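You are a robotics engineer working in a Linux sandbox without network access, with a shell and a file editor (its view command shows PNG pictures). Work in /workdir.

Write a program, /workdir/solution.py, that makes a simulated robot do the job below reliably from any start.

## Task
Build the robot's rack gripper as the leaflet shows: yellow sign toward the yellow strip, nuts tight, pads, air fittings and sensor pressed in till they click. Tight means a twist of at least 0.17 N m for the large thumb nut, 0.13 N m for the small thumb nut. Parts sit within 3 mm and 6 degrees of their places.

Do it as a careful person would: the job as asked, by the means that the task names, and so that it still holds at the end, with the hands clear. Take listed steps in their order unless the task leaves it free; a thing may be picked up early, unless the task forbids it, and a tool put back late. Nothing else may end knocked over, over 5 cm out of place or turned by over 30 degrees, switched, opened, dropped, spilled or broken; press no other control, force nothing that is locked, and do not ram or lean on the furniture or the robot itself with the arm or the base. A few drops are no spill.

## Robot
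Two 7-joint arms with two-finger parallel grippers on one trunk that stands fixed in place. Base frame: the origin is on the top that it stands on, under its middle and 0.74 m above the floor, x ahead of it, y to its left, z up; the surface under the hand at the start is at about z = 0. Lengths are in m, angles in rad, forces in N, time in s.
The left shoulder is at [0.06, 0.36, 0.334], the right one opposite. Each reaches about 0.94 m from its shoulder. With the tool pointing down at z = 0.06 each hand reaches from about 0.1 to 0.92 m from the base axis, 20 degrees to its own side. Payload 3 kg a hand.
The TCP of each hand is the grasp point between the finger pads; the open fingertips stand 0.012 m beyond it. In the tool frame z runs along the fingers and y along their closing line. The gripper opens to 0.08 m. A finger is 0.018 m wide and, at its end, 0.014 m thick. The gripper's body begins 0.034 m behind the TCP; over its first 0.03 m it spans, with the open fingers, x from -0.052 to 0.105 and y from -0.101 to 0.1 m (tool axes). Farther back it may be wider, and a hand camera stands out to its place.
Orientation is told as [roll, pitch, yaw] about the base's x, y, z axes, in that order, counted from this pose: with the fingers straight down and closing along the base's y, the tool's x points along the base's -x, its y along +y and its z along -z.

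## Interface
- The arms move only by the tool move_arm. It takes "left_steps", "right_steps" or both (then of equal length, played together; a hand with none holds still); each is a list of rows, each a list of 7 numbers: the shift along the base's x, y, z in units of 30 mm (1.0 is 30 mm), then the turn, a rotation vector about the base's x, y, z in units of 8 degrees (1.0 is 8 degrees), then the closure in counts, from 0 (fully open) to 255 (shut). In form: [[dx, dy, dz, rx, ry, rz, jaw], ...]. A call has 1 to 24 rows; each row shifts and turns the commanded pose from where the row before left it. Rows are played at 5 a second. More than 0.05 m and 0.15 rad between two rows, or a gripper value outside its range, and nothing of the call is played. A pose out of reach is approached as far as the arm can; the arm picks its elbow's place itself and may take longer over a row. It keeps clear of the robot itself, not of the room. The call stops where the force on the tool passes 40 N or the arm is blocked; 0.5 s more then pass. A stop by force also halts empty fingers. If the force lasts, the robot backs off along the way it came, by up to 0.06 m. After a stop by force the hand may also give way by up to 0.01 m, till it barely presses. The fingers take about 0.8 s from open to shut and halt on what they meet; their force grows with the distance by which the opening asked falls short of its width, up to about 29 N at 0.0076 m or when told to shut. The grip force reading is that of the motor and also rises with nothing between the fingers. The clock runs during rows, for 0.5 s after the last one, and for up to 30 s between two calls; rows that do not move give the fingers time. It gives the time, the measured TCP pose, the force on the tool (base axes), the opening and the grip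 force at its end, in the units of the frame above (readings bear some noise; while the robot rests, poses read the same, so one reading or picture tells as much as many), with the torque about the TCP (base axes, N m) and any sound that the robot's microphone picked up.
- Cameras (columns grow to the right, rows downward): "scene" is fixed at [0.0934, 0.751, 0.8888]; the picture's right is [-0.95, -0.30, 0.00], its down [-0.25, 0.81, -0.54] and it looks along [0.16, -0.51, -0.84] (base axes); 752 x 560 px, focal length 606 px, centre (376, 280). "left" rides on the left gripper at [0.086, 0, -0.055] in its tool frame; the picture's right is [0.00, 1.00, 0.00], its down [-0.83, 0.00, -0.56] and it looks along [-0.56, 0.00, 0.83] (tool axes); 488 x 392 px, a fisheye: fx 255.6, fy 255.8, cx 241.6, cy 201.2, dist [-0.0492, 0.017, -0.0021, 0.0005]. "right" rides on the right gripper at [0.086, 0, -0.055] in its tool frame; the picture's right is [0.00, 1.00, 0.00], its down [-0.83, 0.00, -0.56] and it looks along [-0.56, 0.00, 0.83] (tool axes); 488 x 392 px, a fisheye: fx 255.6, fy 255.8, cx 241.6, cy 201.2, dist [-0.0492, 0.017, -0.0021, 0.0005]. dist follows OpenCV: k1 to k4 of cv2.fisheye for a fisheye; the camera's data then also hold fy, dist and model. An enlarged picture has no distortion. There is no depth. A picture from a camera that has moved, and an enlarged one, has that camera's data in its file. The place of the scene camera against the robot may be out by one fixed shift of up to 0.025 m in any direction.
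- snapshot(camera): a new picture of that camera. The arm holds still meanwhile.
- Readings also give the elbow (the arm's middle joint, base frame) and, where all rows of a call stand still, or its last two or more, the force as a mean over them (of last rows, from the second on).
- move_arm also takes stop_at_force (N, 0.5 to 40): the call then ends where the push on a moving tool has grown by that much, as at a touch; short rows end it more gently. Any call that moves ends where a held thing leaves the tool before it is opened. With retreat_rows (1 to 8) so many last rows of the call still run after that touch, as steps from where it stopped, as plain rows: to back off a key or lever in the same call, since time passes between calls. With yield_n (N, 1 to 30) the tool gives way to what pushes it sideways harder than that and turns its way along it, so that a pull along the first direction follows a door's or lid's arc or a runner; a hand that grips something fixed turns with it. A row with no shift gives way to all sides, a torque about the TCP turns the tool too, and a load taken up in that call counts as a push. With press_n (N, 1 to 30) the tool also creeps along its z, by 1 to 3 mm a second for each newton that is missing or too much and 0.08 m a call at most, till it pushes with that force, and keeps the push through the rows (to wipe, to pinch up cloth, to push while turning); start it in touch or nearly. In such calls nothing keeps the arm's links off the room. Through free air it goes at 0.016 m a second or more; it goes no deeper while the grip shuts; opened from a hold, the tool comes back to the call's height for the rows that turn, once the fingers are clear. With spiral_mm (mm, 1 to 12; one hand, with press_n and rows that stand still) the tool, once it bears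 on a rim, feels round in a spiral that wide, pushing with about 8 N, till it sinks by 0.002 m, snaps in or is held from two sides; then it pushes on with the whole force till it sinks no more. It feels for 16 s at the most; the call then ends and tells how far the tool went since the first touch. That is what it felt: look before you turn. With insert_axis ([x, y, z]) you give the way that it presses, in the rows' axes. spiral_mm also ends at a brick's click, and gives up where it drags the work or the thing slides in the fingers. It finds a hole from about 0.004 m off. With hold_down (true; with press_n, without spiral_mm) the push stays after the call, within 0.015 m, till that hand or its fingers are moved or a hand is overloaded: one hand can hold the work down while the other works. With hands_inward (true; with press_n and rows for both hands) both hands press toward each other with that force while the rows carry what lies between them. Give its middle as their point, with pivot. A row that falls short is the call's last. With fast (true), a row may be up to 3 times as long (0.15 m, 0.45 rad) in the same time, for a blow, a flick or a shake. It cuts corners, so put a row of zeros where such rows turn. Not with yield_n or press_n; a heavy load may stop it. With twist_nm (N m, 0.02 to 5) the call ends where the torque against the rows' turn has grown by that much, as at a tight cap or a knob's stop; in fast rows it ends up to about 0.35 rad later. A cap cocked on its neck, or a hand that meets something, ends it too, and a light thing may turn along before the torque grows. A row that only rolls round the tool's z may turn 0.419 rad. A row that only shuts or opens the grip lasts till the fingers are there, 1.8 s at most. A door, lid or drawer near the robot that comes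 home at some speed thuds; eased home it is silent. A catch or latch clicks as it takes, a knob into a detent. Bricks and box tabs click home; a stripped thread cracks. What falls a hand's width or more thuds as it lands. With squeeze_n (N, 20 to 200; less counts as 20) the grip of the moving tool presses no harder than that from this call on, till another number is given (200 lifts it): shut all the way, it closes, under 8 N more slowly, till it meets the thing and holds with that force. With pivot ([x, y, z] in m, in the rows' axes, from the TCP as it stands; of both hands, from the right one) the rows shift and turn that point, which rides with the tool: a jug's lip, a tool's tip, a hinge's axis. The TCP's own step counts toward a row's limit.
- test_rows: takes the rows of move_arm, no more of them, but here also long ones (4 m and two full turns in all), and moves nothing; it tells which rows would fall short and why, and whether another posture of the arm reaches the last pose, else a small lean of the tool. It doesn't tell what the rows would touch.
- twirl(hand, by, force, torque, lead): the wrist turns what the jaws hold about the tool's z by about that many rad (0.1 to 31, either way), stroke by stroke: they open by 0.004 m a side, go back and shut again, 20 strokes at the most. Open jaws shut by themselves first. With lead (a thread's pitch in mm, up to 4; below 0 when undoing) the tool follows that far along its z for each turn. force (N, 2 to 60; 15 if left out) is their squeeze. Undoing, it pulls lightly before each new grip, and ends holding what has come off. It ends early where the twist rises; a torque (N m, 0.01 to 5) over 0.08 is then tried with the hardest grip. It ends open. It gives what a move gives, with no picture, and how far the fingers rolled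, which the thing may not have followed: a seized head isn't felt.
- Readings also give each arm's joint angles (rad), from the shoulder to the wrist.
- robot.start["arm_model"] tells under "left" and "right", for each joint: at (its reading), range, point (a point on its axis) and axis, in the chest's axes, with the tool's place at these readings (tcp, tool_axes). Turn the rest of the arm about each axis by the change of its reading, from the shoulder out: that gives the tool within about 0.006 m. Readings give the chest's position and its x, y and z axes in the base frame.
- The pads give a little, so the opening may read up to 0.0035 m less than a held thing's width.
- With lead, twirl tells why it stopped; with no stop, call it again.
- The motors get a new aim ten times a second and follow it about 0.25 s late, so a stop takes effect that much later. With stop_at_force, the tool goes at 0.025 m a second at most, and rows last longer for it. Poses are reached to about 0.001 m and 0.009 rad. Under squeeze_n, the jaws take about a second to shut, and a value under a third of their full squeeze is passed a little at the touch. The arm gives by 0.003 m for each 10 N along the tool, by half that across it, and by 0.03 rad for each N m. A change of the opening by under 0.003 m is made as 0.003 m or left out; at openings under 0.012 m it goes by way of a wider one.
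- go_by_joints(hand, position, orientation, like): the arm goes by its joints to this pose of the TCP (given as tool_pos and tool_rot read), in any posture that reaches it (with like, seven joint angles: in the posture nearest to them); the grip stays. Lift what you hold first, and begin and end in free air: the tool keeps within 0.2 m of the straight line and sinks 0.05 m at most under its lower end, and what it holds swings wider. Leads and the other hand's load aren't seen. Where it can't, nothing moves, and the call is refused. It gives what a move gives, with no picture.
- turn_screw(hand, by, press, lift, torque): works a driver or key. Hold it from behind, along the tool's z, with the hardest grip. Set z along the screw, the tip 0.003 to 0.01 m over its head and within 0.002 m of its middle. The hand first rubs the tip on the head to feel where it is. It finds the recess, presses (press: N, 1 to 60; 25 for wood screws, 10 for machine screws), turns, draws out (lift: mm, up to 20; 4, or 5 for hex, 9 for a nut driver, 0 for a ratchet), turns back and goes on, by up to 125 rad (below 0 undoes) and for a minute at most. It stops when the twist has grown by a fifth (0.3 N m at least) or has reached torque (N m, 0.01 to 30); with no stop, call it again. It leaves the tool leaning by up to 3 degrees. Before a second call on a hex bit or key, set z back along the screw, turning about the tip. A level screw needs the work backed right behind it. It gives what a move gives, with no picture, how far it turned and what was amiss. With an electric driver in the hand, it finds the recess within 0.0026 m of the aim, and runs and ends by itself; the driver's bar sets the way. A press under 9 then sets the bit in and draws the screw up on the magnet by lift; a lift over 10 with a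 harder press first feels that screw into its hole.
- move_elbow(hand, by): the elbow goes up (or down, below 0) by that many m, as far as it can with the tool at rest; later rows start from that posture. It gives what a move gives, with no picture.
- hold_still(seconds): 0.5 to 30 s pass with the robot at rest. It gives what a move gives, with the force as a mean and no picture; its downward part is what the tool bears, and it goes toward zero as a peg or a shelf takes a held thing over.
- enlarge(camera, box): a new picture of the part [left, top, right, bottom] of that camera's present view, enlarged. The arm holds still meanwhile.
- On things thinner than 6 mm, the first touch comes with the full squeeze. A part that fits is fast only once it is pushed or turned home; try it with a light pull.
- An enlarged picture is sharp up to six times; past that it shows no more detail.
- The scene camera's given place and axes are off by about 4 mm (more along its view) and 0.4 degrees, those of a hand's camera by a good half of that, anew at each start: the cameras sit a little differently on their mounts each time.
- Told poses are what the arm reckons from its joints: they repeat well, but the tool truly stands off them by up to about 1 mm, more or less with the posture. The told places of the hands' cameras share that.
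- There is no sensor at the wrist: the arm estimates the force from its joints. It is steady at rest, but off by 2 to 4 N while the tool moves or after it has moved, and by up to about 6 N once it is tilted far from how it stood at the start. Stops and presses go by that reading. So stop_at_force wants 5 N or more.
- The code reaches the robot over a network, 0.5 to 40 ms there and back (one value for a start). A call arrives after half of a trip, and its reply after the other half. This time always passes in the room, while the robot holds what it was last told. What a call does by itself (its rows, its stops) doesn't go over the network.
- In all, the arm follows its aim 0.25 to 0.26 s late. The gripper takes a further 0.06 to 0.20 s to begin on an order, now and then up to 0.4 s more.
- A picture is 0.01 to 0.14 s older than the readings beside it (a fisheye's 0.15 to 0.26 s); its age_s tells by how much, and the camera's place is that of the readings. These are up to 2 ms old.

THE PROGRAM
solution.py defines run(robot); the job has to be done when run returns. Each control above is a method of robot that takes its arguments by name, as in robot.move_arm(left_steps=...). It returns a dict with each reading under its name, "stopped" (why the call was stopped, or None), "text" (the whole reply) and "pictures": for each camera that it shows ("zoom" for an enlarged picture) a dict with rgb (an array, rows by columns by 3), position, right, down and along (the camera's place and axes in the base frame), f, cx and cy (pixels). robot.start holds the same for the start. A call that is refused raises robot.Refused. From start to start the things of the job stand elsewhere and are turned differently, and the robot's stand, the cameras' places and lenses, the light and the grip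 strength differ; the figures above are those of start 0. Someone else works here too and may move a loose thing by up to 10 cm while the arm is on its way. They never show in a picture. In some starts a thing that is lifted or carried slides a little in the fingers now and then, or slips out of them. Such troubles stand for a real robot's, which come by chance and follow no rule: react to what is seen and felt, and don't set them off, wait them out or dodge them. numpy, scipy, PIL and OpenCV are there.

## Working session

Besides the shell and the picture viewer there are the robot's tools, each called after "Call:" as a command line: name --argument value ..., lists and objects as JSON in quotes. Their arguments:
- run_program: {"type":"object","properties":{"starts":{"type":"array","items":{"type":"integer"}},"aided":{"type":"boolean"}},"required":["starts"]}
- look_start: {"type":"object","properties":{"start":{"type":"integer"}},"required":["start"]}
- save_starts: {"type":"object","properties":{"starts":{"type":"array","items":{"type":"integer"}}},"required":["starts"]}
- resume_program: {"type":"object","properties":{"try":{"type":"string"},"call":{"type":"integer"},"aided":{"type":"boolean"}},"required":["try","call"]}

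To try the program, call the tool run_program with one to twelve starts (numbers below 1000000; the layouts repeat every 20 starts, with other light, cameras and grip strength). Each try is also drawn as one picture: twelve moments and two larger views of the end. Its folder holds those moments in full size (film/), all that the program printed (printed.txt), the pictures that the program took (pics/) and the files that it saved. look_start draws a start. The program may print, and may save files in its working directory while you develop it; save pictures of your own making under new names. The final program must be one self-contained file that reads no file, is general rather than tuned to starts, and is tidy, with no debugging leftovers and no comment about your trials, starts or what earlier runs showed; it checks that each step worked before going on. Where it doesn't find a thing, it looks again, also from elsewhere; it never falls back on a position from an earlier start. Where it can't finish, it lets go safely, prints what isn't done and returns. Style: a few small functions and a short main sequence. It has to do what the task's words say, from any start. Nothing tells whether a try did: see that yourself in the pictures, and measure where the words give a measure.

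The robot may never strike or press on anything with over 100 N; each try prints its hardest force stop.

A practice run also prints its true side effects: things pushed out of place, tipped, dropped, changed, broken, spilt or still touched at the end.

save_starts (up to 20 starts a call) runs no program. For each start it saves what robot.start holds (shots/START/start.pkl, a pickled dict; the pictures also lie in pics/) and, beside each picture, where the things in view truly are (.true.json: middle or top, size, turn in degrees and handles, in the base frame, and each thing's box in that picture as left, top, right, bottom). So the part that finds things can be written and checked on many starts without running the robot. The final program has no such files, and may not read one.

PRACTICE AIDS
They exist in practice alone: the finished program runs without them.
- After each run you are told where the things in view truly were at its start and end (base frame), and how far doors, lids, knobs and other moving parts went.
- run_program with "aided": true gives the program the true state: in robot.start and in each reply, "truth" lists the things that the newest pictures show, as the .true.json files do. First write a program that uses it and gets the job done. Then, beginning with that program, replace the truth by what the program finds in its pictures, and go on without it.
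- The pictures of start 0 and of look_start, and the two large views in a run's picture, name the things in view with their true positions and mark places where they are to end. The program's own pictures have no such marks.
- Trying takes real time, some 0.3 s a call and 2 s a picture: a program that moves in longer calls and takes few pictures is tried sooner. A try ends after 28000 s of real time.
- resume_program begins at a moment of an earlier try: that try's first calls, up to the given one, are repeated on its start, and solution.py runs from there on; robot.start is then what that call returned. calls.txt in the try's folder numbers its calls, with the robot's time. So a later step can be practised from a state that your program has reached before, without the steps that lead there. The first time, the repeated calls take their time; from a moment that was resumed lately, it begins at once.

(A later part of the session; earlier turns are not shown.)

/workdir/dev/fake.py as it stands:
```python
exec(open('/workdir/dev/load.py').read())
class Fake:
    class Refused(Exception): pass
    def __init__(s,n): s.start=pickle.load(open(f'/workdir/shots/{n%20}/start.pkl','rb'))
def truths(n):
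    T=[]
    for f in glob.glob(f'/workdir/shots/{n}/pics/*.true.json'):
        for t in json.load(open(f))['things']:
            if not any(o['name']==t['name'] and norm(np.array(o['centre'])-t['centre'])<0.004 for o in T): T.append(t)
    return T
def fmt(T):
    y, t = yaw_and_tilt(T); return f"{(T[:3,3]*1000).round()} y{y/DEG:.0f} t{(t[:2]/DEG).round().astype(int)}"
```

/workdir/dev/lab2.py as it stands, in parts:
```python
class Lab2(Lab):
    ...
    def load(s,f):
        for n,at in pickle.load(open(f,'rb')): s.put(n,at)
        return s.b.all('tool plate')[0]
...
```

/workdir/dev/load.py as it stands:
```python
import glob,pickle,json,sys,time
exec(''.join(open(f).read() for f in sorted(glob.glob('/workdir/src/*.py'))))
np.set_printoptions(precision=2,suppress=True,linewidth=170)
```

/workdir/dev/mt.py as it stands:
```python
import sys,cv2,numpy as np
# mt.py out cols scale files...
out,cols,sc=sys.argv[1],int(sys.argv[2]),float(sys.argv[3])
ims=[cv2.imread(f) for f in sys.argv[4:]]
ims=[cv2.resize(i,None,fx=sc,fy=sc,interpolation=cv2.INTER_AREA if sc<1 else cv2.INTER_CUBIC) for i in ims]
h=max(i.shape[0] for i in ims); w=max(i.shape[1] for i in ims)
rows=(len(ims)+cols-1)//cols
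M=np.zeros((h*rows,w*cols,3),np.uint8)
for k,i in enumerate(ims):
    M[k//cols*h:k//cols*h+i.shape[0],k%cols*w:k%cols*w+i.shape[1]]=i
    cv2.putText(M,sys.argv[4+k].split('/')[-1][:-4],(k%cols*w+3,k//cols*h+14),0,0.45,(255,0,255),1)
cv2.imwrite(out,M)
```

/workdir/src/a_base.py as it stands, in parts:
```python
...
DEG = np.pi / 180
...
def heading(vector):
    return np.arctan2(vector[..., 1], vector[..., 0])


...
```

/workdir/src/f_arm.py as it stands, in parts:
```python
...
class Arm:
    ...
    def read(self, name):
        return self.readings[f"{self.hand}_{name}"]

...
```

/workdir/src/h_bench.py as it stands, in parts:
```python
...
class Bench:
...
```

```bash
cd /workdir; grep -E "^(==|####|   check)|STOP|heard|REFUSED" runs/022_start0/trace.txt | cut -c1-230 | head -120
```

```text
== recognise cpu 7.2 small thumb nut [ 220.7 -176.3    8.2] tilt0 true[-0.7  0.3 -0.2] tilt0
== recognise cpu 4.9 small thumb nut [ 290.6 -175.3    8.5] tilt1 true[-0.6  0.3 -0.5] tilt0
== recognise cpu 5.8 large thumb nut [216.4   3.7   9.6] tilt1 true[-0.4  0.3 -0.6] tilt0 | large thumb nut [223.6 -42.2   9.6] tilt1 true[-0.6  0.2 -0.6] tilt0
== recognise cpu 11.4 finger pad [ 389.3 -106.    18. ] tilt91 true[-0.3  0.  -0. ] tilt90 | rack sensor [ 444.4 -100.    43.3] tilt0 true[-0.4 -0.  -0.3] tilt0
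== recognise cpu 6.2 gripper finger [385.7  27.2  34.8] tilt0 true[ 0.3 -0.2  0.2] tilt0
== recognise cpu 8.6 red air fitting [ 334.7 -111.9   18.3] tilt90 true[-0.7 -0.1 -0.3] tilt91
== recognise cpu 9.5 gripper finger [406.7 -30.1  34.7] tilt0 true[-0.7  0.1  0.3] tilt0
== recognise cpu 4.7 green air fitting [ 421.8 -226.4    7. ] tilt91 true[-0.8  0.4 -0. ] tilt91
== recognise cpu 10.3 finger pad [ 389.1 -106.    17.7] tilt91 true[-0.1 -0.   0.3] tilt90 | finger pad [ 435.1 -144.2   17.8] tilt90 true[-0.1  0.2  0.2] tilt90 | rack sensor [444.3 -99.9  43.1] tilt0 true[-0.3 -0.1 -0.1] tilt0
== survey cpu 97.4 lacks []
#### mount red air fitting
== plan_move cpu 0.6 red air fitting left cost 3.06 w13/29 pick [ 330.1 -110.    28.8] y171 t[ 6 45] place [441.4 146.   46.7] y126 t[  0 -45]
   check_place v47 red air fitting d [0.1 0.2 0.5] [ 0.1  0.7 -0. ] z 18.7 0.85 true[-0.8 -0.2 -0.8] tilt91
   check_hold v48 red air fitting d [-0.3  0.  -0.4] [ 0.1  0.3 -0.5] z 48.6 0.88 0.88 0.33 0.87 0.88 0.33 0.88 true[-0.9  0.2 -0.7] tilt91
   check_work v49 tool plate d [ 0.9 -0.8  1.1] [-0.   0.   0.2] z 0.0 0.72 true[-1.1  1.2  0.5] tilt0
   check_hold v50 red air fitting d [ 0.1 -0.1 -0.2] [-0.5 -0.1 -0. ] z 41.3 0.88 0.83 0.3 0.81 0.87 0.35 0.71 true[-0.9  0.5 -0.8] tilt1
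   check_work v50 tool plate d [-0.4  0.6  0.4] [ 0.  0. -0.] z 0.4 0.76 true[-0.7  0.6  0.1] tilt0
   check_hold v51 red air fitting d [0. 0. 0.] [-0.  0. -0.] z 39.3 0.88 0.85 0.31 0.7 0.88 0.35 0.66 true[-0.6  0.7 -0.8] tilt1
   check_work v51 tool plate d [-0.2 -0.1 -0. ] [0.  0.  0.1] z 0.4 0.75 true[-0.5  0.7  0.1] tilt0
193 429s w>mount>press_home>move l 19 {'stop_at_force': 28.0} [442.6 145.6  43.8] y127 t[ -1 -46] F [ 0.9  4.2 -2.8] Tz 0.06 gap 12.8 q  STOP stopped in row 15 (left hand): the force on the tool changed by as much as was asked; th
   check_place v52 red air fitting d [-0.1 -0.4 -0.6] [-0.2  0.1  0. ] z 25.2 0.9 true[-0.5  0.9  0.3] tilt0
#### mount green air fitting
== plan_move cpu 0.2 green air fitting left cost 3.47 w13/29 pick [ 413.7 -230.5   17.1] y-149 t[ 3 41] place [432.8 239.5  52.2] y142 t[  0 -50]
   check_place v53 green air fitting d [ 0.1 -0.5  0.6] [-0.5  0.7  0.5] z 7.6 0.81 true[-0.9  1.  -0.6] tilt91
   check_hold v54 green air fitting d [0.5 0.3 0.2] [-0.   0.1 -0.5] z 38.6 0.83 0.34 0.31 0.78 0.83 0.83 0.82 true[-0.4  0.3 -1.6] tilt91
   check_work v55 tool plate d [ 0.1 -0.  -0.2] [-0.  -0.  -0.7] z 0.2 0.67 true[-0.5  0.8  0.3] tilt0
   check_hold v56 green air fitting d [ 0.   0.  -0.1] [0.4 0.3 0. ] z 41.6 0.77 0.62 0.27 0.68 0.77 0.36 0.76 true[-0.7  0.6 -0.1] tilt1
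   check_work v56 tool plate d [ 0.1 -0.   0.1] [ 0.  -0.   0.3] z 0.3 0.82 true[-0.7  0.8  0.2] tilt0
   check_hold v57 green air fitting d [ 0. -0. -0.] [-0.  -0.1 -0. ] z 38.6 0.78 0.73 0.29 0.7 0.78 0.31 0.77 true[-0.8  0.5 -1.1] tilt1
   check_work v57 tool plate d [0.1 0.1 0.1] [0.  0.  0.1] z 0.4 0.84 true[-0.8  0.7  0.1] tilt0
228 473s mount>slide_on>lower>move l 11 {'stop_at_force': 9} [433.5 238.9  61.7] y142 t[ -1 -49] F [-2.7  4.3 -2.5] Tz 0.07 gap 11.9 q  STOP stopped in row 5 (left hand): the force on the tool changed by as much as was asked; the 
229 474s mount>slide_on>lower>move l 9 {'stop_at_force': 9} [433.5 239.2  61.7] y142 t[ -1 -49] F [-1.4  2.5 -3.2] Tz -0.01 gap 11.9 q  STOP stopped in row 3 (left hand): the force on the tool changed by as much as was asked; the 
   check_work v58 tool plate d [-0.3 -0.1 -0.2] [-0.  -0.  -0.5] z 0.2 0.68 true[-0.5  0.8  0.3] tilt0
   check_hold v59 green air fitting d [ 0. -0. -0.] [ 0.   0.1 -0. ] z 41.9 0.78 0.71 0.29 0.69 0.77 0.38 0.77 true[-1.2  0.5 -0.4] tilt1
   check_work v59 tool plate d [ 0.3 -0.2  0.2] [0.  0.  0.4] z 0.4 0.8 true[-0.8  0.9  0.1] tilt0
   check_hold v60 green air fitting d [ 0. -0. -0.] [ 0. -0. -0.] z 38.3 0.78 0.72 0.3 0.69 0.78 0.3 0.77 true[-1.1  0.4 -0.8] tilt1
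   check_work v60 tool plate d [-0.1  0.1 -0. ] [0.  0.  0.1] z 0.4 0.84 true[-0.7  0.9  0.1] tilt0
247 498s w>mount>press_home>move l 19 {'stop_at_force': 25.7} [432.8 239.7  52.6] y142 t[ -1 -49] F [-3.2  4.9 -1.8] Tz 0.05 gap 11.9 q  STOP stopped in row 10 (left hand): the force on the tool changed by as much as was asked; th
   check_place v61 green air fitting d [ 0.   0.3 -0.1] [ 0.2 -0.  -0. ] z 25.7 0.92 true[-0.2  0.3 -0.2] tilt0
#### mount rack sensor
== plan_move cpu 2.2 rack sensor left cost 0.10 w13/29 pick [ 444.5 -100.4   65. ] y-72 t[ 0 10] place [342.7 143.   75.3] y-38 t[ 0 10]
   check_place v62 rack sensor d [-0.1  0.   0.6] [ 0.2  0.1 -0.3] z 16.2 0.81 true[-0.2 -0.2 -0.7] tilt0
   check_hold v63 rack sensor d [-0.4  1.3  0.9] [-0.5 -0.3  0. ] z 47.6 0.92 0.51 0.5 0.49 0.92 0.8 0.62 true[ 0.1 -1.1 -2.1] tilt0
   check_work v64 tool plate d [-0.7  0.2  0.3] [0.  0.  0.1] z 0.6 0.82 true[-0.   0.7 -0.1] tilt0
   check_hold v65 rack sensor d [-0.3  0.2  0.2] [-0.3 -0.2  0.1] z 42.5 0.91 0.58 0.56 0.52 0.74 0.64 0.6 true[ 1.3 -0.4 -3. ] tilt0
   check_work v65 tool plate d [ 0.4 -0.1 -0. ] [ 0. -0. -0.] z 0.6 0.85 true[-0.4  0.8 -0.1] tilt0
   check_hold v66 rack sensor d [-0.3  0.2  0.4] [-0.  -0.2  0.1] z 38.8 0.95 0.75 0.57 0.54 0.81 0.57 0.58 true[ 1.2 -0.6 -3.3] tilt1
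   check_work v66 tool plate d [ 0.2  0.3 -0.1] [ 0. -0. -0.] z 0.5 0.84 true[-0.5  0.5 -0. ] tilt0
274 532s mount>slide_on>lower>move l 11 {'stop_at_force': 9} [344.6 141.5  84.2] y-39 t[ 0 11] F [-2.9  2.7 -1.8] Tz -0.03 gap 12.1 q  STOP stopped in row 3 (left hand): the force on the tool changed by as much as was asked; the c
275 534s mount>slide_on>lower>move l 11 {'stop_at_force': 9} [344.7 141.5  84.2] y-39 t[ 0 11] F [-1.9  2.4 -1.9] Tz 0.03 gap 12.1 q  STOP stopped in row 4 (left hand): the force on the tool changed by as much as was asked; the co
   check_work v67 tool plate d [-0.5 -0.4  0.1] [0. 0. 0.] z 0.7 0.82 true[-0.1  0.9 -0.2] tilt0
   check_hold v68 rack sensor d [ 0.   0.  -0.1] [-0.   0.3  0.1] z 42.4 0.91 0.57 0.55 0.53 0.74 0.63 0.61 true[ 0.7 -0.9 -2.9] tilt1
   check_work v68 tool plate d [ 0.4  0.3 -0. ] [ 0. -0. -0.] z 0.7 0.85 true[-0.5  0.6 -0.2] tilt0
   check_hold v69 rack sensor d [-0.1  0.1  0.2] [ 0.1 -0.1  0.1] z 38.8 0.93 0.62 0.58 0.55 0.77 0.58 0.58 true[ 1.7 -0.9 -3.3] tilt1
   check_work v69 tool plate d [-0.3 -0.1  0.1] [-0. -0. -0.] z 0.7 0.84 true[-0.1  0.7 -0.2] tilt0
292 553s mount>slide_on>lower>move l 11 {'stop_at_force': 9} [344.3 141.5  84.1] y-39 t[ 0 11] F [-1.3  2.2 -1.1] Tz 0.01 gap 12.1 q  STOP stopped in row 4 (left hand): the force on the tool changed by as much as was asked; the co
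293 554s mount>slide_on>lower>move l 10 {'stop_at_force': 9} [344.4 141.6  84.1] y-39 t[ 0 11] F [ 0.5  1.4 -1.9] Tz -0.03 gap 12.1 q  STOP stopped in row 3 (left hand): the force on the tool changed by as much as was asked; the c
294 559s w>mount>slide_on>stay l 3 {'press_n': 8, 'spiral_mm': 4, 'insert_axis': [0, 0, -1]} [342.6 144.2  76.3] y-39 t[ 0 11] F [-0.6  1.7 -0.5] Tz -0.05 gap 12.1 q  STOP stopped in row 3 (left hand): it sank and bears again, or 
295 562s w>mount>press_home>move l 19 {'stop_at_force': 28.0} [342.6 143.4  74.9] y-39 t[ 0 11] F [-1.4  1.7  0. ] Tz -0.09 gap 12.1 q  STOP stopped in row 12 (left hand): the force on the tool changed by as much as was asked; the
   check_place v70 rack sensor d [-0.4  0.9  1.1] [-0.2 -0.2 -0. ] z 27.3 0.93 true[ 0.7 -0.4 -1.8] tilt0
#### mount adapter plate
== plan_move cpu 0.4 adapter plate left cost 0.85 w50/66 pick [400.2 430.9  32. ] y73 t[0 5] place [383.2 193.8  38.9] y-83 t[0 5]
   check_place v71 adapter plate d [ 0.3 -0.4  1. ] [ 0.3 -0.1 -0. ] z 19.2 0.92 true[-0.2  1.4 -1.1] tilt0
   check_hold v72 adapter plate d [ 0.3  0.5 -0.7] [-0.2  0.  -0.1] z 49.1 0.91 0.84 0.79 0.68 0.8 0.88 0.54 true[-0.4  0.8 -1. ] tilt0
   check_work v73 tool plate d [ 0.4  0.3 -0.5] [-0.   0.  -0.4] z 0.2 0.81 true[-0.5  0.4  0.3] tilt0
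   check_hold v74 adapter plate d [-0.1  0.1 -0.1] [-0.  -0.6  0. ] z 59.0 0.92 0.82 0.85 0.7 0.82 0.92 0.57 true[-0.  -0.4 -0.9] tilt0
   check_work v74 tool plate d [-0.3  0.2 -0. ] [-0.   0.   0.4] z 0.2 0.82 true[-0.1  0.2  0.3] tilt0
   check_hold v75 adapter plate d [-0.  -0.  -0.1] [ 0.1 -0.1 -0. ] z 55.0 0.92 0.82 0.92 0.7 0.83 0.91 0.58 true[-0.   0.2 -0.9] tilt0
   check_work v75 tool plate d [0.  0.1 0.3] [0. 0. 0.] z 0.5 0.81 true[-0.1  0.1 -0. ] tilt0
325 604s mount>slide_on>lower>move l 24 {'stop_at_force': 9} [383.7 194.1  39.5] y-83 t[0 5] F [-1.4  2.8 -2.8] Tz 0.0 gap 49.5 q  STOP stopped in row 23 (left hand): the force on the tool changed by as much as was asked; the comm
   check_place v76 adapter plate d [ 0.6 -0.3  0.4] [-0.4 -0.4  0.2] z 25.3 0.96 true[ 0.2 -0.9 -1.2] tilt0
#### mount gripper body
== plan_move cpu 1.8 gripper body left cost 1.15 w44/60 pick [317.3 522.6  41.8] y-27 t[ 0 20] place [403.4 197.5  63.4] y7 t[ 0 20]
   check_place v77 gripper body d [-0.1  0.2  1.1] [-0.1  0.1 -0. ] z 12.3 0.87 true[-0.   0.9 -0.8] tilt0
   check_hold v78 gripper body d [-0.1 -0.1 -0.4] [-0.   0.1  0.1] z 41.3 0.81 0.76 0.77 0.35 0.74 0.81 0.29 true[ 0.2  1.  -0.8] tilt0
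   check_work v79 tool plate d [ 0.1 -0.8  0.3] [0. 0. 0.] z 0.8 0.85 true[-0.2  0.9 -0.3] tilt0
   check_hold v80 gripper body d [-0.1 -0.1  0.1] [ 0.1 -0.  -0.1] z 59.8 0.83 0.76 0.79 0.37 0.79 0.81 0.3 true[-0.1  0.1 -1.3] tilt0
   check_work v80 tool plate d [ 0.2 -0.1  0.1] [ 0. -0. -0.] z 0.9 0.85 true[-0.4  1.  -0.4] tilt0
   check_hold v81 gripper body d [ 0. -0. -0.] [ 0.1 -0.  -0. ] z 55.1 0.83 0.77 0.8 0.38 0.8 0.8 0.32 true[ 0.6  1.  -1.6] tilt0
   check_work v81 tool plate d [-0.1 -0.2 -0.1] [ 0. -0. -0.] z 0.8 0.84 true[-0.3  1.2 -0.3] tilt0
   check_place v82 gripper body d [ 0.6 -0.3  0.4] [-0.1  0.2 -0. ] z 33.5 0.87 true[ 0.1  0.2 -1. ] tilt0
#### mount large thumb nut
== plan_move cpu 2.8 large thumb nut left cost 0.44 w24/40 pick [213.3   5.   16.7] y159 t[  1 -10] place [374.7 254.5  55.3] y127 t[  0 -10]
== plan_move cpu 1.9 large thumb nut left cost 0.86 w24/34 pick [223.8 -42.3  16.1] y179 t[ 0 -5] place [376.8 251.5  54.6] y112 t[ 0 -5]
   check_place v83 large thumb nut d [ 0.  -0.4  0.1] [ 0.1 -0.4 -0.2] z 0.7 0.92 true[-0.4  0.7 -0.7] tilt0
   check_hold v84 large thumb nut d [-0.5  0.3 -0.3] [ 0.2 -0.2  0. ] z 30.9 0.94 0.62 0.41 0.94 0.6 0.42 0.6 true[-0.4  0.2 -0.9] tilt0
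   check_work v85 tool plate d [ 0.6 -0.1 -0.5] [-0. -0.  0.] z 0.2 0.9 true[-0.9  1.3  0.2] tilt0
   check_hold v86 large thumb nut d [-0.1  0.1 -0.1] [-0.  0.  0.] z 58.8 0.95 0.61 0.39 0.86 0.65 0.47 0.5 true[-0.5  0.5 -0.8] tilt0
   check_work v86 tool plate d [-0.3  0.1  0.1] [ 0.  0. -0.] z 0.4 0.88 true[-0.6  1.2  0.1] tilt0
   check_hold v87 large thumb nut d [ 0. -0.  0.] [-0. -0.  0.] z 55.8 0.95 0.61 0.39 0.88 0.67 0.49 0.44 true[ 0.1  0.5 -0.8] tilt0
   check_work v87 tool plate d [-0.  -0.1  0.1] [-0.  0. -0.] z 0.4 0.91 true[-0.6  1.2  0. ] tilt0
382 684s mount>slide_on>lower>move l 10 {'stop_at_force': 9} [375.1 254.4  60.5] y127 t[  0 -10] F [-0.6  2.6  1.6] Tz 0.07 gap 21.8 q  STOP stopped in row 8 (left hand): the force on the tool changed by as much as was asked; the 
   check_place v88 large thumb nut d [-0.1  0.3 -1. ] [-0.4 -0.2 -0.1] z 44.4 0.94 true[-0.9  0.7 -0.4] tilt0
== stroke_arc cpu 0.5 left [376.9 252.3  60.9] y150 t[0 0] .. [376.9 252.3  60.9] y40 t[0 0]
   check_place v89 large thumb nut d [-0.  -0.2  0.2] [ 0.1 -0.3 -0. ] z 44.6 0.93 true[-0.9  0.8 -0.6] tilt0
444 729s w>mount>tighten>stroke l 6 {'twist_nm': 0.3} [378.3 250.5  61. ] y89 t[0 0] F [-2.7  2.4 -2.4] Tz -0.02 gap 21.8 q  STOP stopped in row 5 (left hand): the force on the tool passed its limit at 40 N (the readings are from 
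   check_place v90 large thumb nut d [ 1.8  0.9 -0.4] [-0.   0.6  0. ] z 44.1 0.85 true[-0.7  0.9 -1.1] tilt0
#### mount large thumb nut
== plan_move cpu 1.2 large thumb nut left cost 0.10 w24/40 pick [224.  -42.3  18.1] y-1 t[0 5] place [390.4 135.8  56.3] y-68 t[0 0]
   check_place v91 large thumb nut d [-0.2  0.1  0.1] [-0.2  0.5  0.3] z 0.7 0.78 true[-0.4  0.2 -0.7] tilt0
   check_hold v92 large thumb nut d [-0.1 -0.1 -0.5] [-0.3  0.1 -0. ] z 30.1 0.89 0.88 0.27 0.88 0.7 0.4 0.88 true[-0.6 -0.1 -0.1] tilt0
   check_work v93 tool plate d [ 0.7  2.2 -0.7] [-0.   0.  -0.7] z -0.5 0.86 true[-0.3 -0.   0.7] tilt0
   check_hold v94 large thumb nut d [ 0.1 -0.2 -0.2] [-0.1 -0.1 -0. ] z 58.1 0.9 0.89 0.36 0.65 0.68 0.36 0.89 true[-0.4  0.7 -0.1] tilt0
   check_work v94 tool plate d [ 0.4 -0.5 -0.3] [ 0.  0. -0.] z -1.4 0.88 true[-0.7  0.5  0.9] tilt0
   check_hold v95 large thumb nut d [-0.   0.1  0. ] [ 0.1 -0.   0. ] z 55.5 0.9 0.89 0.37 0.65 0.68 0.36 0.89 true[ 0.2 -0.1 -0.5] tilt0
   check_work v95 tool plate d [0. 0. 0.] [ 0. -0.  0.] z -1.4 0.3 true[-0.7  0.5  0.9] tilt0
#### recover Missing("the tool plate isn't where it should be")
== recognise cpu 3.6 large thumb nut [223.  -43.2   9.2] tilt0 true[ 0.   0.2 -0.2] tilt0
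== survey cpu 15.2 lacks []
#### mount large thumb nut
== plan_move cpu 14.9 large thumb nut NONE
== plan_move cpu 0.6 large thumb nut right cost 0.14 w24/40 pick [223.6 -43.3  15.7] y-1 t[ 0 10] place [ 420.6 -279.8   15.4] y15 t[ 0 10]
   check_place v112 large thumb nut d [-0.9 -0.4 -0.7] [-0.   1.1 -0.1] z -0.5 0.78 true[1.  0.7 0.5] tilt0
   check_hold v113 large thumb nut d [ 0.5 -0.5 -0.1] [ 0.3 -0.8 -0. ] z 28.6 0.87 0.87 0.42 0.76 0.72 0.46 0.57 true[0.2 0.6 1.4] tilt0
   check_hold v114 large thumb nut d [ 0.3  0.1 -0.2] [ 0.1 -0.2  0. ] z 23.5 0.94 0.94 0.38 0.94 0.7 0.42 0.88 true[-0.3  0.3  1.5] tilt1
== plan_move cpu 7.2 large thumb nut NONE
== plan_move cpu 0.4 large thumb nut right cost 0.02 w24/40 pick [ 420.3 -279.9   15.5] y15 t[0 5] place [ 499.7 -280.1   15.5] y-165 t[0 5]
   check_place v115 large thumb nut d [-0.5 -0.7 -0.3] [-0.2  0.7 -0.5] z -0.3 0.83 true[0.5 0.7 0.3] tilt0
   check_hold v116 large thumb nut d [ 1.2 -0.1 -0.4] [ 0.5 -0.4 -0. ] z 28.4 0.95 0.95 0.47 0.85 0.67 0.35 0.59 true[-0.9  0.5  1.6] tilt0
566 fetch>set_down>travel>move move_arm REFUSED the large thumb nut slipped out of the hand {'right_steps': [[0.09640672637189115, 0.003197037024051571, -0.005041939205033957, -0.0013276919067798695, -0.0019555481099927424, 0.8057
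```

```bash
cd /workdir; R=runs/022_start0; sed -n '/v88 /,/v90 /p' $R/trace.txt | cut -c1-200 | grep -v PIC; python3 dev/mt.py pics/m.png 3 1 $R/v063.jpg $R/v066.jpg $R/v070.jpg $R/v090.jpg $R/v094.jpg $R/v095.jpg
```

```text
   check_place v88 large thumb nut d [-0.1  0.3 -1. ] [-0.4 -0.2 -0.1] z 44.4 0.94 true[-0.9  0.7 -0.4] tilt0
386 w>stroke_arc>reaches>can_follow TEST 10 right hand would fall short: row 9, 10 (row 9: the arm would meet the other arm; short by 0.13 m and 0.297 rad; no clear posture reaches the last pose from 
387 w>stroke_arc>reaches>can_follow TEST 10 right hand would fall short: row 6, 7, 8, 9, 10 (row 6: joint 2, 7 at its end (1 is at the shoulder); short by 0.055 m and 0.122 rad; no clear posture reach
388 w>stroke_arc>reaches>can_follow TEST 10 right hand would fall short: row 9, 10 (row 9: the arm would meet the other arm; short by 0.131 m and 0.279 rad; no clear posture reaches the last pose from
389 w>stroke_arc>reaches>can_follow TEST 10 right hand would fall short: row 6, 7, 8, 9, 10 (row 6: joint 2, 7 at its end (1 is at the shoulder); short by 0.08 m and 0.209 rad; no clear posture reache
390 w>stroke_arc>reaches>can_follow TEST 10 right hand would fall short: row 9, 10 (row 9: the arm would meet the other arm; short by 0.131 m and 0.279 rad; no clear posture reaches the last pose from
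391 w>stroke_arc>reaches>can_follow TEST 10 right hand would fall short: row 6, 7, 8, 9, 10 (row 6: joint 2, 7 at its end (1 is at the shoulder); short by 0.091 m and 0.227 rad; no clear posture reach
392 w>stroke_arc>reaches>can_follow TEST 10 right hand would fall short: row 9, 10 (row 9: the arm would meet the other arm; short by 0.13 m and 0.297 rad; no clear posture reaches the last pose from 
393 w>stroke_arc>reaches>can_follow TEST 10 right hand would fall short: row 6, 7, 8, 9, 10 (row 6: joint 2, 7 at its end (1 is at the shoulder); short by 0.055 m and 0.122 rad; no clear posture reach
394 w>stroke_arc>reaches>can_follow TEST 10 right hand would fall short: row 9, 10 (row 9: the arm would meet the other arm; short by 0.131 m and 0.297 rad; no clear posture reaches the last pose from
395 w>stroke_arc>reaches>can_follow TEST 10 right hand would fall short: row 6, 7, 8, 9, 10 (row 6: joint 2, 7 at its end (1 is at the shoulder); short by 0.067 m and 0.157 rad; no clear posture reach
396 w>stroke_arc>reaches>can_follow TEST 10 right hand would fall short: row 9, 10 (row 9: the arm would meet the other arm; short by 0.131 m and 0.279 rad; no clear posture reaches the last pose from
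397 w>stroke_arc>reaches>can_follow TEST 10 right hand would fall short: row 6, 7, 8, 9, 10 (row 6: joint 2, 7 at its end (1 is at the shoulder); short by 0.08 m and 0.209 rad; no clear posture reache
398 w>stroke_arc>reaches>can_follow TEST 10 right hand would fall short: row 9, 10 (row 9: the arm would meet the other arm; short by 0.131 m and 0.279 rad; no clear posture reaches the last pose from
399 w>stroke_arc>reaches>can_follow TEST 10 right hand would fall short: row 6, 7, 8, 9, 10 (row 6: joint 2, 7 at its end (1 is at the shoulder); short by 0.08 m and 0.209 rad; no clear posture reache
400 w>stroke_arc>reaches>can_follow TEST 10 right hand would fall short: row 9, 10 (row 9: the arm would meet the other arm; short by 0.131 m and 0.279 rad; no clear posture reaches the last pose from
401 w>stroke_arc>reaches>can_follow TEST 10 right hand would fall short: row 6, 7, 8, 9, 10 (row 6: joint 2, 7 at its end (1 is at the shoulder); short by 0.091 m and 0.227 rad; no clear posture reach
402 w>stroke_arc>reaches>can_follow TEST 10 right hand would fall short: row 9, 10 (row 9: the arm would meet the other arm; short by 0.13 m and 0.297 rad; no clear posture reaches the last pose from 
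403 w>stroke_arc>reaches>can_follow TEST 10 right hand would fall short: row 6, 7, 8, 9, 10 (row 6: joint 2, 7 at its end (1 is at the shoulder); short by 0.055 m and 0.122 rad; no clear posture reach
404 w>stroke_arc>reaches>can_follow TEST 10 right hand would fall short: row 9, 10 (row 9: the arm would meet the other arm; short by 0.131 m and 0.297 rad; no clear posture reaches the last pose from
405 w>stroke_arc>reaches>can_follow TEST 10 right hand would fall short: row 6, 7, 8, 9, 10 (row 6: joint 2, 7 at its end (1 is at the shoulder); short by 0.067 m and 0.157 rad; no clear posture reach
406 w>stroke_arc>reaches>can_follow TEST 10 right hand would fall short: row 9, 10 (row 9: the arm would meet the other arm; short by 0.131 m and 0.279 rad; no clear posture reaches the last pose from
407 w>stroke_arc>reaches>can_follow TEST 10 right hand would fall short: row 6, 7, 8, 9, 10 (row 6: joint 2, 7 at its end (1 is at the shoulder); short by 0.08 m and 0.209 rad; no clear posture reache
408 w>stroke_arc>reaches>can_follow TEST 10 right hand would fall short: row 9, 10 (row 9: the arm would meet the other arm; short by 0.131 m and 0.279 rad; no clear posture reaches the last pose from
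409 w>stroke_arc>reaches>can_follow TEST 10 right hand would fall short: row 6, 7, 8, 9, 10 (row 6: joint 2, 7 at its end (1 is at the shoulder); short by 0.091 m and 0.227 rad; no clear posture reach
410 w>stroke_arc>reaches>can_follow TEST 10 right hand would fall short: row 9, 10 (row 9: the arm would meet the other arm; short by 0.131 m and 0.279 rad; no clear posture reaches the last pose from
411 w>stroke_arc>reaches>can_follow TEST 10 right hand would fall short: row 6, 7, 8, 9, 10 (row 6: joint 2, 7 at its end (1 is at the shoulder); short by 0.103 m and 0.262 rad; no clear posture reach
412 w>stroke_arc>reaches>can_follow TEST 10 right hand would fall short: row 9, 10 (row 9: the arm would meet the other arm; short by 0.131 m and 0.279 rad; no clear posture reaches the last pose from
413 w>stroke_arc>reaches>can_follow TEST 10 right hand would fall short: row 6, 7, 8, 9, 10 (row 6: joint 2, 7 at its end (1 is at the shoulder); short by 0.08 m and 0.209 rad; no clear posture reache
414 w>stroke_arc>reaches>can_follow TEST 10 right hand would fall short: row 9, 10 (row 9: the arm would meet the other arm; short by 0.131 m and 0.279 rad; no clear posture reaches the last pose from
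415 w>stroke_arc>reaches>can_follow TEST 10 right hand would fall short: row 6, 7, 8, 9, 10 (row 6: joint 2, 7 at its end (1 is at the shoulder); short by 0.091 m and 0.227 rad; no clear posture reach
416 w>stroke_arc>reaches>can_follow TEST 10 right hand would fall short: row 9, 10 (row 9: the arm would meet the other arm; short by 0.131 m and 0.279 rad; no clear posture reaches the last pose from
417 w>stroke_arc>reaches>can_follow TEST 10 right hand would fall short: row 6, 7, 8, 9, 10 (row 6: joint 2, 7 at its end (1 is at the shoulder); short by 0.103 m and 0.262 rad; no clear posture reach
418 w>stroke_arc>reaches>can_follow TEST 10 right hand would fall short: row 9, 10 (row 9: the arm would meet the other arm; short by 0.131 m and 0.262 rad; no clear posture reaches the last pose from
419 w>stroke_arc>reaches>can_follow TEST 10 right hand would fall short: row 6, 7, 8, 9, 10 (row 6: joint 2, 7 at its end (1 is at the shoulder); short by 0.113 m and 0.297 rad; no clear posture reach
== stroke_arc cpu 0.5 left [376.9 252.3  60.9] y150 t[0 0] .. [376.9 252.3  60.9] y40 t[0 0]
422 689s mount>tighten>grip>stay l 1  [374.6 254.8  91.4] y127 t[  0 -10] F [-1.   2.7 -1.8] Tz -0.15 gap 29.7 q   
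423 tighten>travel>route>can_follow TEST 9 left hand would fall short: row 8, 9 (row 8: joint 7 at its end (1 is at the shoulder); short by 0.0 m and 0.297 rad; another posture of the arm reaches the 
424 tighten>travel>route>can_follow TEST 22 left hand would fall short: row 3, 4, 5, 6, 7, 8, 9, 10, 21, 22 (row 3: joint 7 at its end (1 is at the shoulder); short by 0.0 m and 0.052 rad; another pos
425 691s tighten>travel>unwind>move l 9  [374.7 254.6 359.8] y127 t[  0 -10] F [-1.2  2.5 -2.4] Tz -0.18 gap 29.7 q [ 0.4 -0.6 -0.1  2.5 -0.1  1.4 -3.6]  
426 697s mount>tighten>travel>unwind l go_by_joints {'position': [0.5042239134063562, 0.28761586697336183, 0.41389999999999993], 'orientation': [0, 0, -0.16178064169058476], 'like': [0.161780641690584
427 tighten>travel>route>can_follow TEST 16 left hand would fall short: row 15, 16 (row 15: joint 7 at its end (1 is at the shoulder); short by 0.001 m and 0.314 rad; another posture of the arm reache
429 702s mount>tighten>travel>move l 24  [377.5 252.1  85. ] y151 t[0 0] F [-1.6  1.8 -0.3] Tz 0.03 gap 29.7 q [-1.1 -0.7  1.7  2.8  1.3  0.7  2.1]  
430 703s mount>tighten>travel>move l 3  [377.5 252.1  85.4] y150 t[0 0] F [-1.   1.4 -1.2] Tz 0.01 gap 29.7 q [-1.1 -0.7  1.7  2.8  1.3  0.7  2.1]  
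   check_place v89 large thumb nut d [-0.  -0.2  0.2] [ 0.1 -0.3 -0. ] z 44.6 0.93 true[-0.9  0.8 -0.6] tilt0
432 706s w>mount>tighten>move l 10 {'stop_at_force': 12} [376.1 252.8  60.2] y150 t[0 0] F [ 1.4  2.5 -2.7] Tz -0.05 gap 29.7 q   
433 708s w>mount>tighten>stroke l 6  [377.4 252.   61.4] y150 t[0 0] F [ 1.3  2.7 -1.3] Tz -0.07 gap 29.7 q   
434 709s tighten>stroke>grip>stay l 1  [377.5 252.1  61.4] y150 t[0 0] F [ 2.2  3.1 -1.5] Tz -0.04 gap 23.3 q   
435 710s w>mount>tighten>stroke l 6 {'twist_nm': 0.3} [375.1 252.   61.2] y40 t[0 0] F [-8.4  1.6  0.8] Tz -0.03 gap 23.3 q   
436 714s w>mount>tighten>stroke l 11  [379.1 251.9  60.8] y150 t[0 0] F [-0.1  1.8 -1.9] Tz -0.1 gap 29.3 q   
437 715s tighten>stroke>grip>stay l 1  [378.8 251.4  60.6] y150 t[0 0] F [-2.5 -0.6 -2. ] Tz -0.1 gap 23.3 q   
438 717s w>mount>tighten>stroke l 6 {'twist_nm': 0.3} [375.4 251.6  60.4] y40 t[0 0] F [-15.5   0.9  -1.8] Tz -0.05 gap 23.3 q   
439 721s w>mount>tighten>stroke l 11  [380.4 252.4  61.6] y150 t[0 0] F [-1.   2.1 -0.9] Tz 0.11 gap 29.3 q   
440 722s tighten>stroke>grip>stay l 1  [380.1 251.9  61.6] y150 t[0 0] F [-2.8  0.5 -1.4] Tz 0.03 gap 23.1 q   
441 723s w>mount>tighten>stroke l 6 {'twist_nm': 0.3} [375.5 251.7  61.2] y40 t[0 0] F [-17.8  -2.2   2.1] Tz -0.02 gap 23.1 q   
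442 727s w>mount>tighten>stroke l 11  [381.8 252.4  61.4] y150 t[ 0 -1] F [-0.7  3.8 -1.9] Tz 0.08 gap 29.0 q   
443 728s tighten>stroke>grip>stay l 1  [381.1 251.9  60.9] y150 t[ 0 -1] F [-1.7  1.4 -1.9] Tz -0.01 gap 22.0 q   
444 729s w>mount>tighten>stroke l 6 {'twist_nm': 0.3} [378.3 250.5  61. ] y89 t[0 0] F [-2.7  2.4 -2.4] Tz -0.02 gap 21.8 q  STOP stopped in row 5 (left hand): the force on the tool passed its limit a
445 730s w>mount>tighten>stay l 3  [378.3 250.5  61. ] y89 t[0 0] F [-2.7  2.3 -2.3] Tz -0.01 gap 21.8 q   
446 732s mount>tighten>grip>stay l 1  [378.3 250.5  61. ] y89 t[0 0] F [-1.7  3.5 -1.2] Tz -0.03 gap 29.7 q   
447 733s w>mount>tighten>stay l 3  [378.3 250.5  61. ] y89 t[0 0] F [-1.8  3.5 -1.2] Tz -0.03 gap 29.7 q   
448 734s w>mount>tighten>move l 5  [378.3 250.4  84.3] y89 t[0 0] F [-1.6  3.5 -2.4] Tz -0.14 gap 29.7 q   
   check_place v90 large thumb nut d [ 1.8  0.9 -0.4] [-0.   0.6  0. ] z 44.1 0.85 true[-0.7  0.9 -1.1] tilt0
```

View /workdir/pics/m.png

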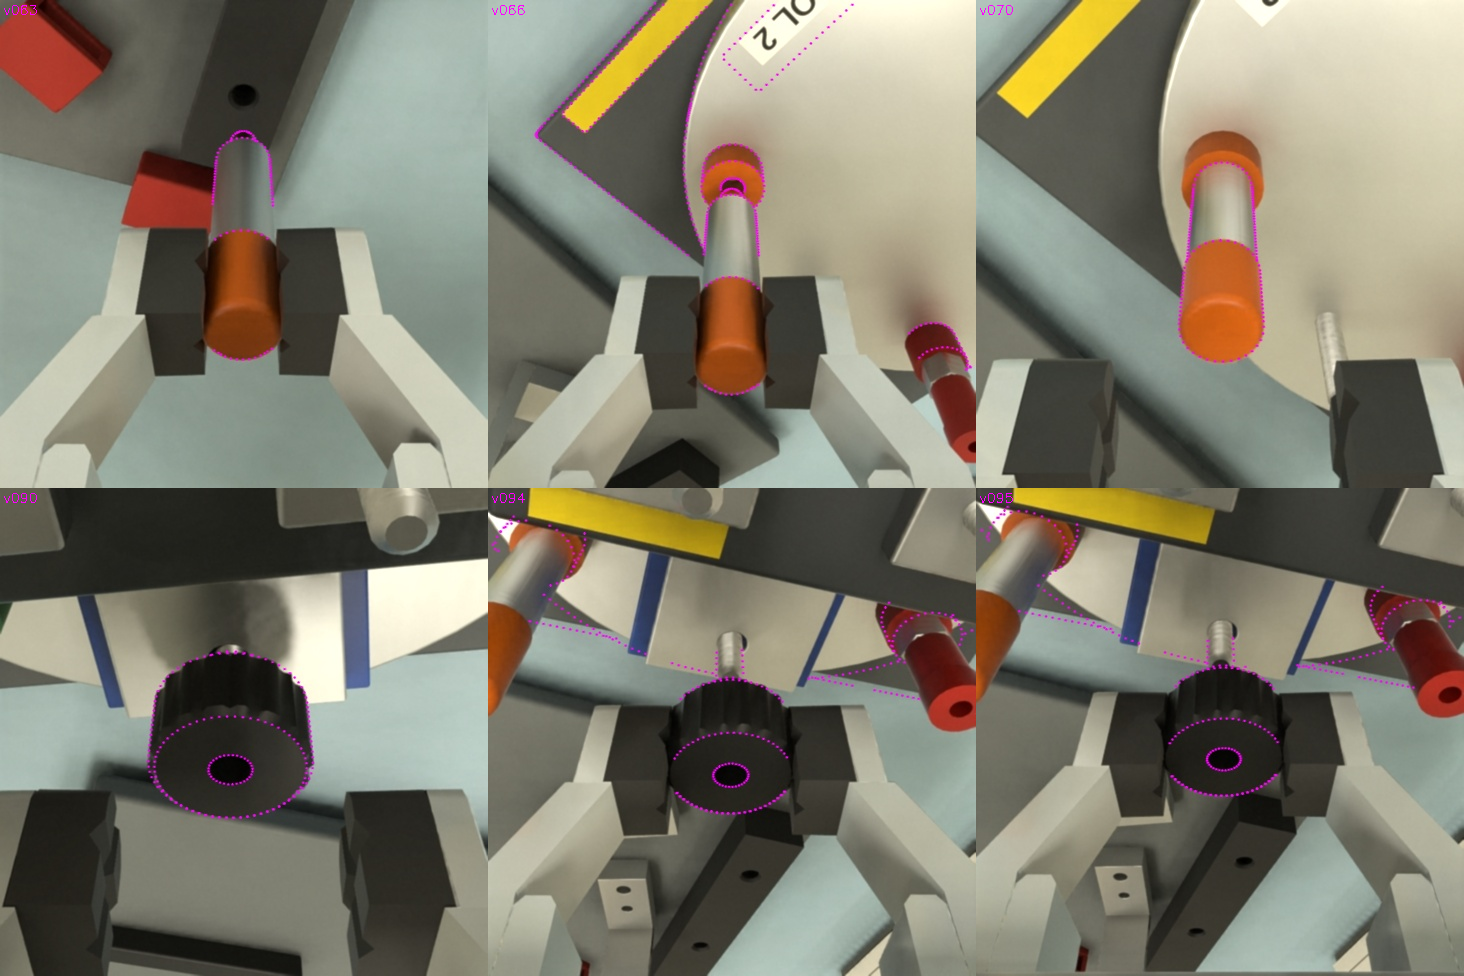

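```bash
cd /workdir; export OPENBLAS_NUM_THREADS=1; python3 - <<'EOF'
exec(open('dev/fake.py').read())
S=pickle.load(open('runs/022_start0/states.pkl','rb'))
for s in S[5:9]:
    print(s['call'],[(n[:12],(at[:3,3]*1000).round(1).tolist(),round(heading(at[:,0])/DEG,1)) for n,at,f in s['things'] if f and n in('tool plate','gripper body')])
print(Bench(Fake(0)).arms[0].kinematics.range, Bench(Fake(0)).arms[1].kinematics.range[6])
EOF
sed -n '/recover Trouble/,$p' runs/022_start0/trace.txt | cut -c1-200 | grep -v -E "PIC|TEST" | head -30; sed -n 1,72p dev/dims.py
```

```text
353 [('tool plate', [383.3, 194.2, 0.8], np.float64(-83.4)), ('gripper body', [383.8, 193.8, 33.5], np.float64(-83.4))]
449 [('tool plate', [383.6, 194.1, 0.4], np.float64(-83.5)), ('gripper body', [384.1, 193.7, 33.2], np.float64(-83.5))]
535 [('tool plate', [388.1, 192.3, 0.0], np.float64(-81.9)), ('gripper body', [389.9, 191.6, 64.3], np.float64(-81.9))]
580 [('tool plate', [388.1, 192.3, 0.0], np.float64(-81.9)), ('gripper body', [389.9, 191.6, 64.3], np.float64(-81.9))]
[[-2.86  2.86]
 [-1.73  1.73]
 [-2.86  2.86]
 [ 0.1   3.04]
 [-2.86  2.86]
 [-0.58  3.12]
 [-3.65  2.08]] [-3.65  2.08]
#### recover Trouble('the large thumb nut slipped out of the hand')
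567 958s install>w>recover>move l 4  [250.4 679.8 419.9] y45 t[0 0] F [ 0.5  3.5 -2.6] Tz 0.04 gap 39.6 q   
568 959s install>w>recover>move r 6  [ 443.5 -280.6   68.5] y67 t[0 6] F [ 0.  -1.1  1.2] Tz -0.14 gap 0.0 q   
570 962s recover>inspect>look_round>move r 11  [ 482.5 -267.7  151.5] y17 t[ 0 34] F [-1.6 -1.5  3. ] Tz -0.07 gap 0.0 q   
573 967s recover>inspect>look_round>move r 19  [ 439.  -236.9  151.8] y-83 t[0 0] F [ 0.6 -1.9  1.1] Tz 0.07 gap 0.0 q   
576 972s recover>inspect>look_round>move r 23  [ 420.  -316.9  149.4] y57 t[0 0] F [-1.3  0.1  1.5] Tz 0.02 gap 0.0 q   
579 977s recover>inspect>look_round>move r 23  [ 485.5 -267.8  151.7] y-163 t[0 0] F [-0.6 -1.6  1.3] Tz 0.12 gap 0.0 q   
== recognise cpu 3.5 large thumb nut [ 428.6 -252.     9.4] tilt89 true[-0.6 -0.   1.6] tilt90
#### mount large thumb nut
== plan_move cpu 2.1 large thumb nut NONE
== plan_move cpu 0.4 large thumb nut NONE
== plan_move cpu 0.1 large thumb nut right cost 0.12 w24/40 pick [ 426.3 -250.1   15. ] y-42 t[1 1] place [ 497.4 -278.5   17.7] y-30 t[0 0]
583 985s fetch>take>grip>stay r 1  [ 485.5 -267.8  151.7] y-163 t[0 0] F [-0.6 -1.6  1.3] Tz 0.13 gap 40.0 q   
585 990s fetch>take>travel>move r 24  [ 447.1 -254.8   79.1] y38 t[1 1] F [-0.6 -1.7 -0.6] Tz 0.05 gap 40.0 q [ 2.4 -0.3 -2.3  2.7 -0.6  0.4  0. ]  
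586 994s fetch>take>travel>move r 15  [ 428.6 -250.2   43.3] y-41 t[1 1] F [-1.2 -0.8  1.6] Tz 0.12 gap 40.0 q [ 2.5 -0.4 -2.4  2.7 -1.   0.3  1.7]  
   check_place v121 large thumb nut d [ 0.1 -0.2  0.2] [-0.5 -0.5  0.1] z 9.6 0.9 true[-0.7  0.2  1.3] tilt90
588 996s mount>fetch>take>move r 11 {'stop_at_force': 12} [ 426.1 -250.1   15.8] y-41 t[1 0] F [-1.1  0.3  1.8] Tz 0.16 gap 40.0 q   
589 998s fetch>take>settle>move r 4  [ 426.  -250.2   14.7] y-41 t[1 0] F [-0.7  0.1  1.6] Tz 0.18 gap 40.0 q   
590 999s fetch>take>grip>stay r 1  [ 425.9 -250.2   14.6] y-41 t[1 0] F [-0.6  0.5  1.5] Tz 0.18 gap 21.8 q   
591 1001s mount>fetch>take>move r 6  [ 426.2 -250.1   45.1] y-41 t[1 0] F [-1.1 -1.1  0.8] Tz -0.06 gap 21.8 q   
   check_hold v122 large thumb nut d [ 0.  -0.5  0. ] [0.6 0.7 0.2] z 39.6 0.9 0.88 0.68 0.89 0.43 0.4 0.89 true[-1.   0.9  2.2] tilt90
594 1003s fetch>set_down>travel>move r 5  [ 496.3 -278.2   42.1] y-30 t[ 0 -1] F [-1.3 -0.8  1.6] Tz 0.04 gap 21.8 q [ 2.3 -0.6 -2.3  2.5 -1.1  0.5  1.5]  
   check_hold v123 large thumb nut d [ 0.1 -0.2 -0.2] [ 0.1  0.1 -0.4] z 36.4 0.89 0.84 0.62 0.89 0.89 0.57 0.89 true[-0.9  0.9  1.6] tilt91
596 1005s mount>fetch>set_down>move r 5  [ 496.6 -277.1   25. ] y-30 t[ 0 -1] F [-1.1 -1.4  0.4] Tz 0.09 gap 21.8 q   
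597 1007s fetch>set_down>lower>move r 10 {'stop_at_force': 9} [ 497.2 -277.5   15.3] y-30 t[ 0 -1] F [-1.4 -1.2  1.4] Tz 0.06 gap 21.8 q   
598 1008s set_down>let_go>grip>stay r 1  [ 497.2 -277.5   15.3] y-30 t[ 0 -1] F [-1.4 -1.3  1.4] Tz 0.07 gap 38.7 q   
599 1010s fetch>set_down>let_go>move r 6  [ 496.9 -277.6   44.7] y-30 t[ 0 -1] F [-0.6 -1.6  0.8] Tz -0.17 gap 38.7 q   
== plan_move cpu 1.4 large thumb nut NONE
== plan_move cpu 0.6 large thumb nut right cost 4.21 w24/34 pick [ 488.6 -273.4   19.7] y-30 t[  0 -35] place [ 427.5 -360.    22.2] y-0 t[ 0 55]
602 1013s fetch>take>grip>stay r 1  [ 496.9 -277.6   44.7] y-30 t[ 0 -1] F [-0.6 -1.7  0.8] Tz -0.16 gap 34.8 q   
import sys,pickle,types
exec(''.join(open('src/'+f).read() for f in ('a_base.py','b_shape.py','e_vision.py'))+open('dev/models.py').read())
from scipy.spatial import cKDTree
np.set_printoptions(precision=2,suppress=True,linewidth=170)
DOWN=np.diag([-1.,1,-1])
def toolpose(l): h=l['cam']; return pose(l['r'][h+'_tool_pos'], Rotation.from_euler('xyz',l['r'][h+'_tool_rot']).as_matrix()@DOWN)
def campose(p): return pose(p['position'],Rotation.from_matrix(np.array([p['right'],p['down'],p['along']]).T).as_matrix())
def mk(model,p): s,o,sp=model(types.SimpleNamespace(**p)); return Shape(s,o,sp)
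def mkview(l,C=np.eye(4)): T=toolpose(l); return View(l['pic'],T@C@inverse(T)@campose(l['pic']))
def draw(items,out='dev/a.png',cols=3,sc=1.0):
    ims=[]
    for shape,at,v in items:
        im=np.clip(v.image[:,:,::-1]*1.3,0,255).astype(np.uint8); im=cv2.resize(im,None,fx=sc,fy=sc)
        for p in v.project(visible_edges(shape,at,v)[0])[0]: cv2.circle(im,tuple(np.round(((p+.5)*sc-.5)*16).astype(int)),10,(255,0,255),-1,cv2.LINE_AA,4)
        ims.append(im)
    while len(ims)%cols: ims.append(ims[0]*0)
    cv2.imwrite(out,np.vstack([np.hstack(ims[i:i+cols]) for i in range(0,len(ims),cols)]))
def measure(model,groups,reaches=(2,1.5,1,.7,.5,.4,.35),camfree=0.3):
    """groups: list of [pose, [views]]; each view has a free image-plane shift (camfree mm)"""
    p=dict(model.p); names=[k for k in p if k not in model.fix]
    for reach in reaches:
        S=mk(model,p); alt=[mk(model,{**p,k:p[k]+0.05}) for k in names]
        nv=sum(len(g[1]) for g in groups); N=len(names)+6*len(groups)+3*nv
        A=[];b=[];vi=0
        for gi,(at,views) in enumerate(groups):
            for v in views:
                pts,tan,ln=visible_edges(S,at,v); 
                if len(pts):
                    pix=v.pixel_size(carry(at,S.middle)); r=max(1.5,reach*MM/pix)
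                    n,off,st=v.find_edges(pts,tan,r); px,dep=v.project(pts)
                    w=np.sqrt(st*ln/(4*MM)/(1+(2.5*off/r)**2)**2)/0.5
                    pull=(np.hstack([n,-dot(n,px-v.centre)[:,None]/v.focal])*v.focal/dep)@v.camera[:3,:3].T
                    J=np.zeros((len(pts),N)); piv=carry(at,S.middle)
                    loc=carry(inverse(at),pts); tl=tan@at[:3,:3]
                    for k,Sk in enumerate(alt):
                        best=None
                        d,j=cKDTree(Sk.edge).query(loc,8)
                        dd=Sk.edge[j]-loc[:,None]; dd-=dot(dd,Sk.tangent[j])[...,None]*Sk.tangent[j]
                        cost=norm(dd)+(abs(dot(Sk.tangent[j],tl[:,None]))<0.995)*1.0; m=cost.argmin(1); ii=np.arange(len(m))
                        dv=dd[ii,m]*(cost[ii,m]<0.1*MM)[:,None]
                        J[:,k]=dot(pull,dv@at[:3,:3].T)/0.05
                    o=len(names)+6*gi; J[:,o:o+6]=np.hstack([pull,np.cross(pts-piv,pull)])
                    o=len(names)+6*len(groups)+3*vi; J[:,o:o+3]=-pull
                    A.append(J*w[:,None]); b.append(off*w)
                vi+=1
        A=np.vstack(A); b=np.concatenate(b)
        pr=np.r_[[1.5]*len(names),[.02,.02,.02,.3,.3,.3]*len(groups),[camfree*MM]*(3*nv)]**-2.
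        H=A.T@A+np.diag(pr); g=A.T@b
        allv=[v for g_ in groups for v in g_[1]]
        for v in allv: v.__dict__.setdefault('sh',np.zeros(3))
        g[-3*nv:]-=np.concatenate([v.sh for v in allv])*pr[-3*nv:]
        x=np.linalg.solve(H,g); sd=np.sqrt(np.diag(np.linalg.inv(H)))
        for k,nm in enumerate(names): p[nm]+=x[k]
        for gi,g_ in enumerate(groups): o=len(names)+6*gi; g_[0]=nudged(g_[0],x[o:o+6],carry(g_[0],S.middle))
        for k,v in enumerate(allv): d=x[N-3*nv+3*k:][:3]; v.sh=v.sh+d; v.camera=shifted(v.camera,d)
    print(model.__name__,' '.join(f'{k}={p[k]:.2f}({sd[i]:.2f})' for i,k in enumerate(names)))
    for g_ in groups: print('  pose',g_[0][:3,3]*1000,Rotation.from_matrix(g_[0][:3,:3]).as_euler('xyz',degrees=True))
    model.p=p; return mk(model,p)
def handeye(S,at,ls,rounds=3):
    C=np.eye(4); each=[at]*len(ls)
    for it in range(rounds):
        each=[fit(S,at,[mkview(l,C)],4*MM if it==0 else 1.5*MM,doubt=[.005]*3+[.02]*3) for l in ls]
        from scipy.optimize import least_squares
        raw=[inverse(toolpose(l)@C)@e for l,e in zip(ls,each)]
        def res(x):
            Cx=pose(x[:3],turn(x[3:6])); A=nudged(at,x[6:],at[:3,3]); out=[]
            for l,r in zip(ls,raw):
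                E=toolpose(l)@Cx@r; out+=[(E-A)[:3,3]*1000,turn_between(A,E)*100]
            return np.concatenate(out)
        s=least_squares(res,np.zeros(12)); C=pose(s.x[:3],turn(s.x[3:6])); at=nudged(at,s.x[6:],at[:3,3])
    print('C',s.x[:3]*1000,s.x[3:6]/DEG,'plate',at[:3,3]*1000,Rotation.from_matrix(at[:3,:3]).as_euler('xyz',degrees=True)); print(s.fun.reshape(-1,6))
    return C,at
```

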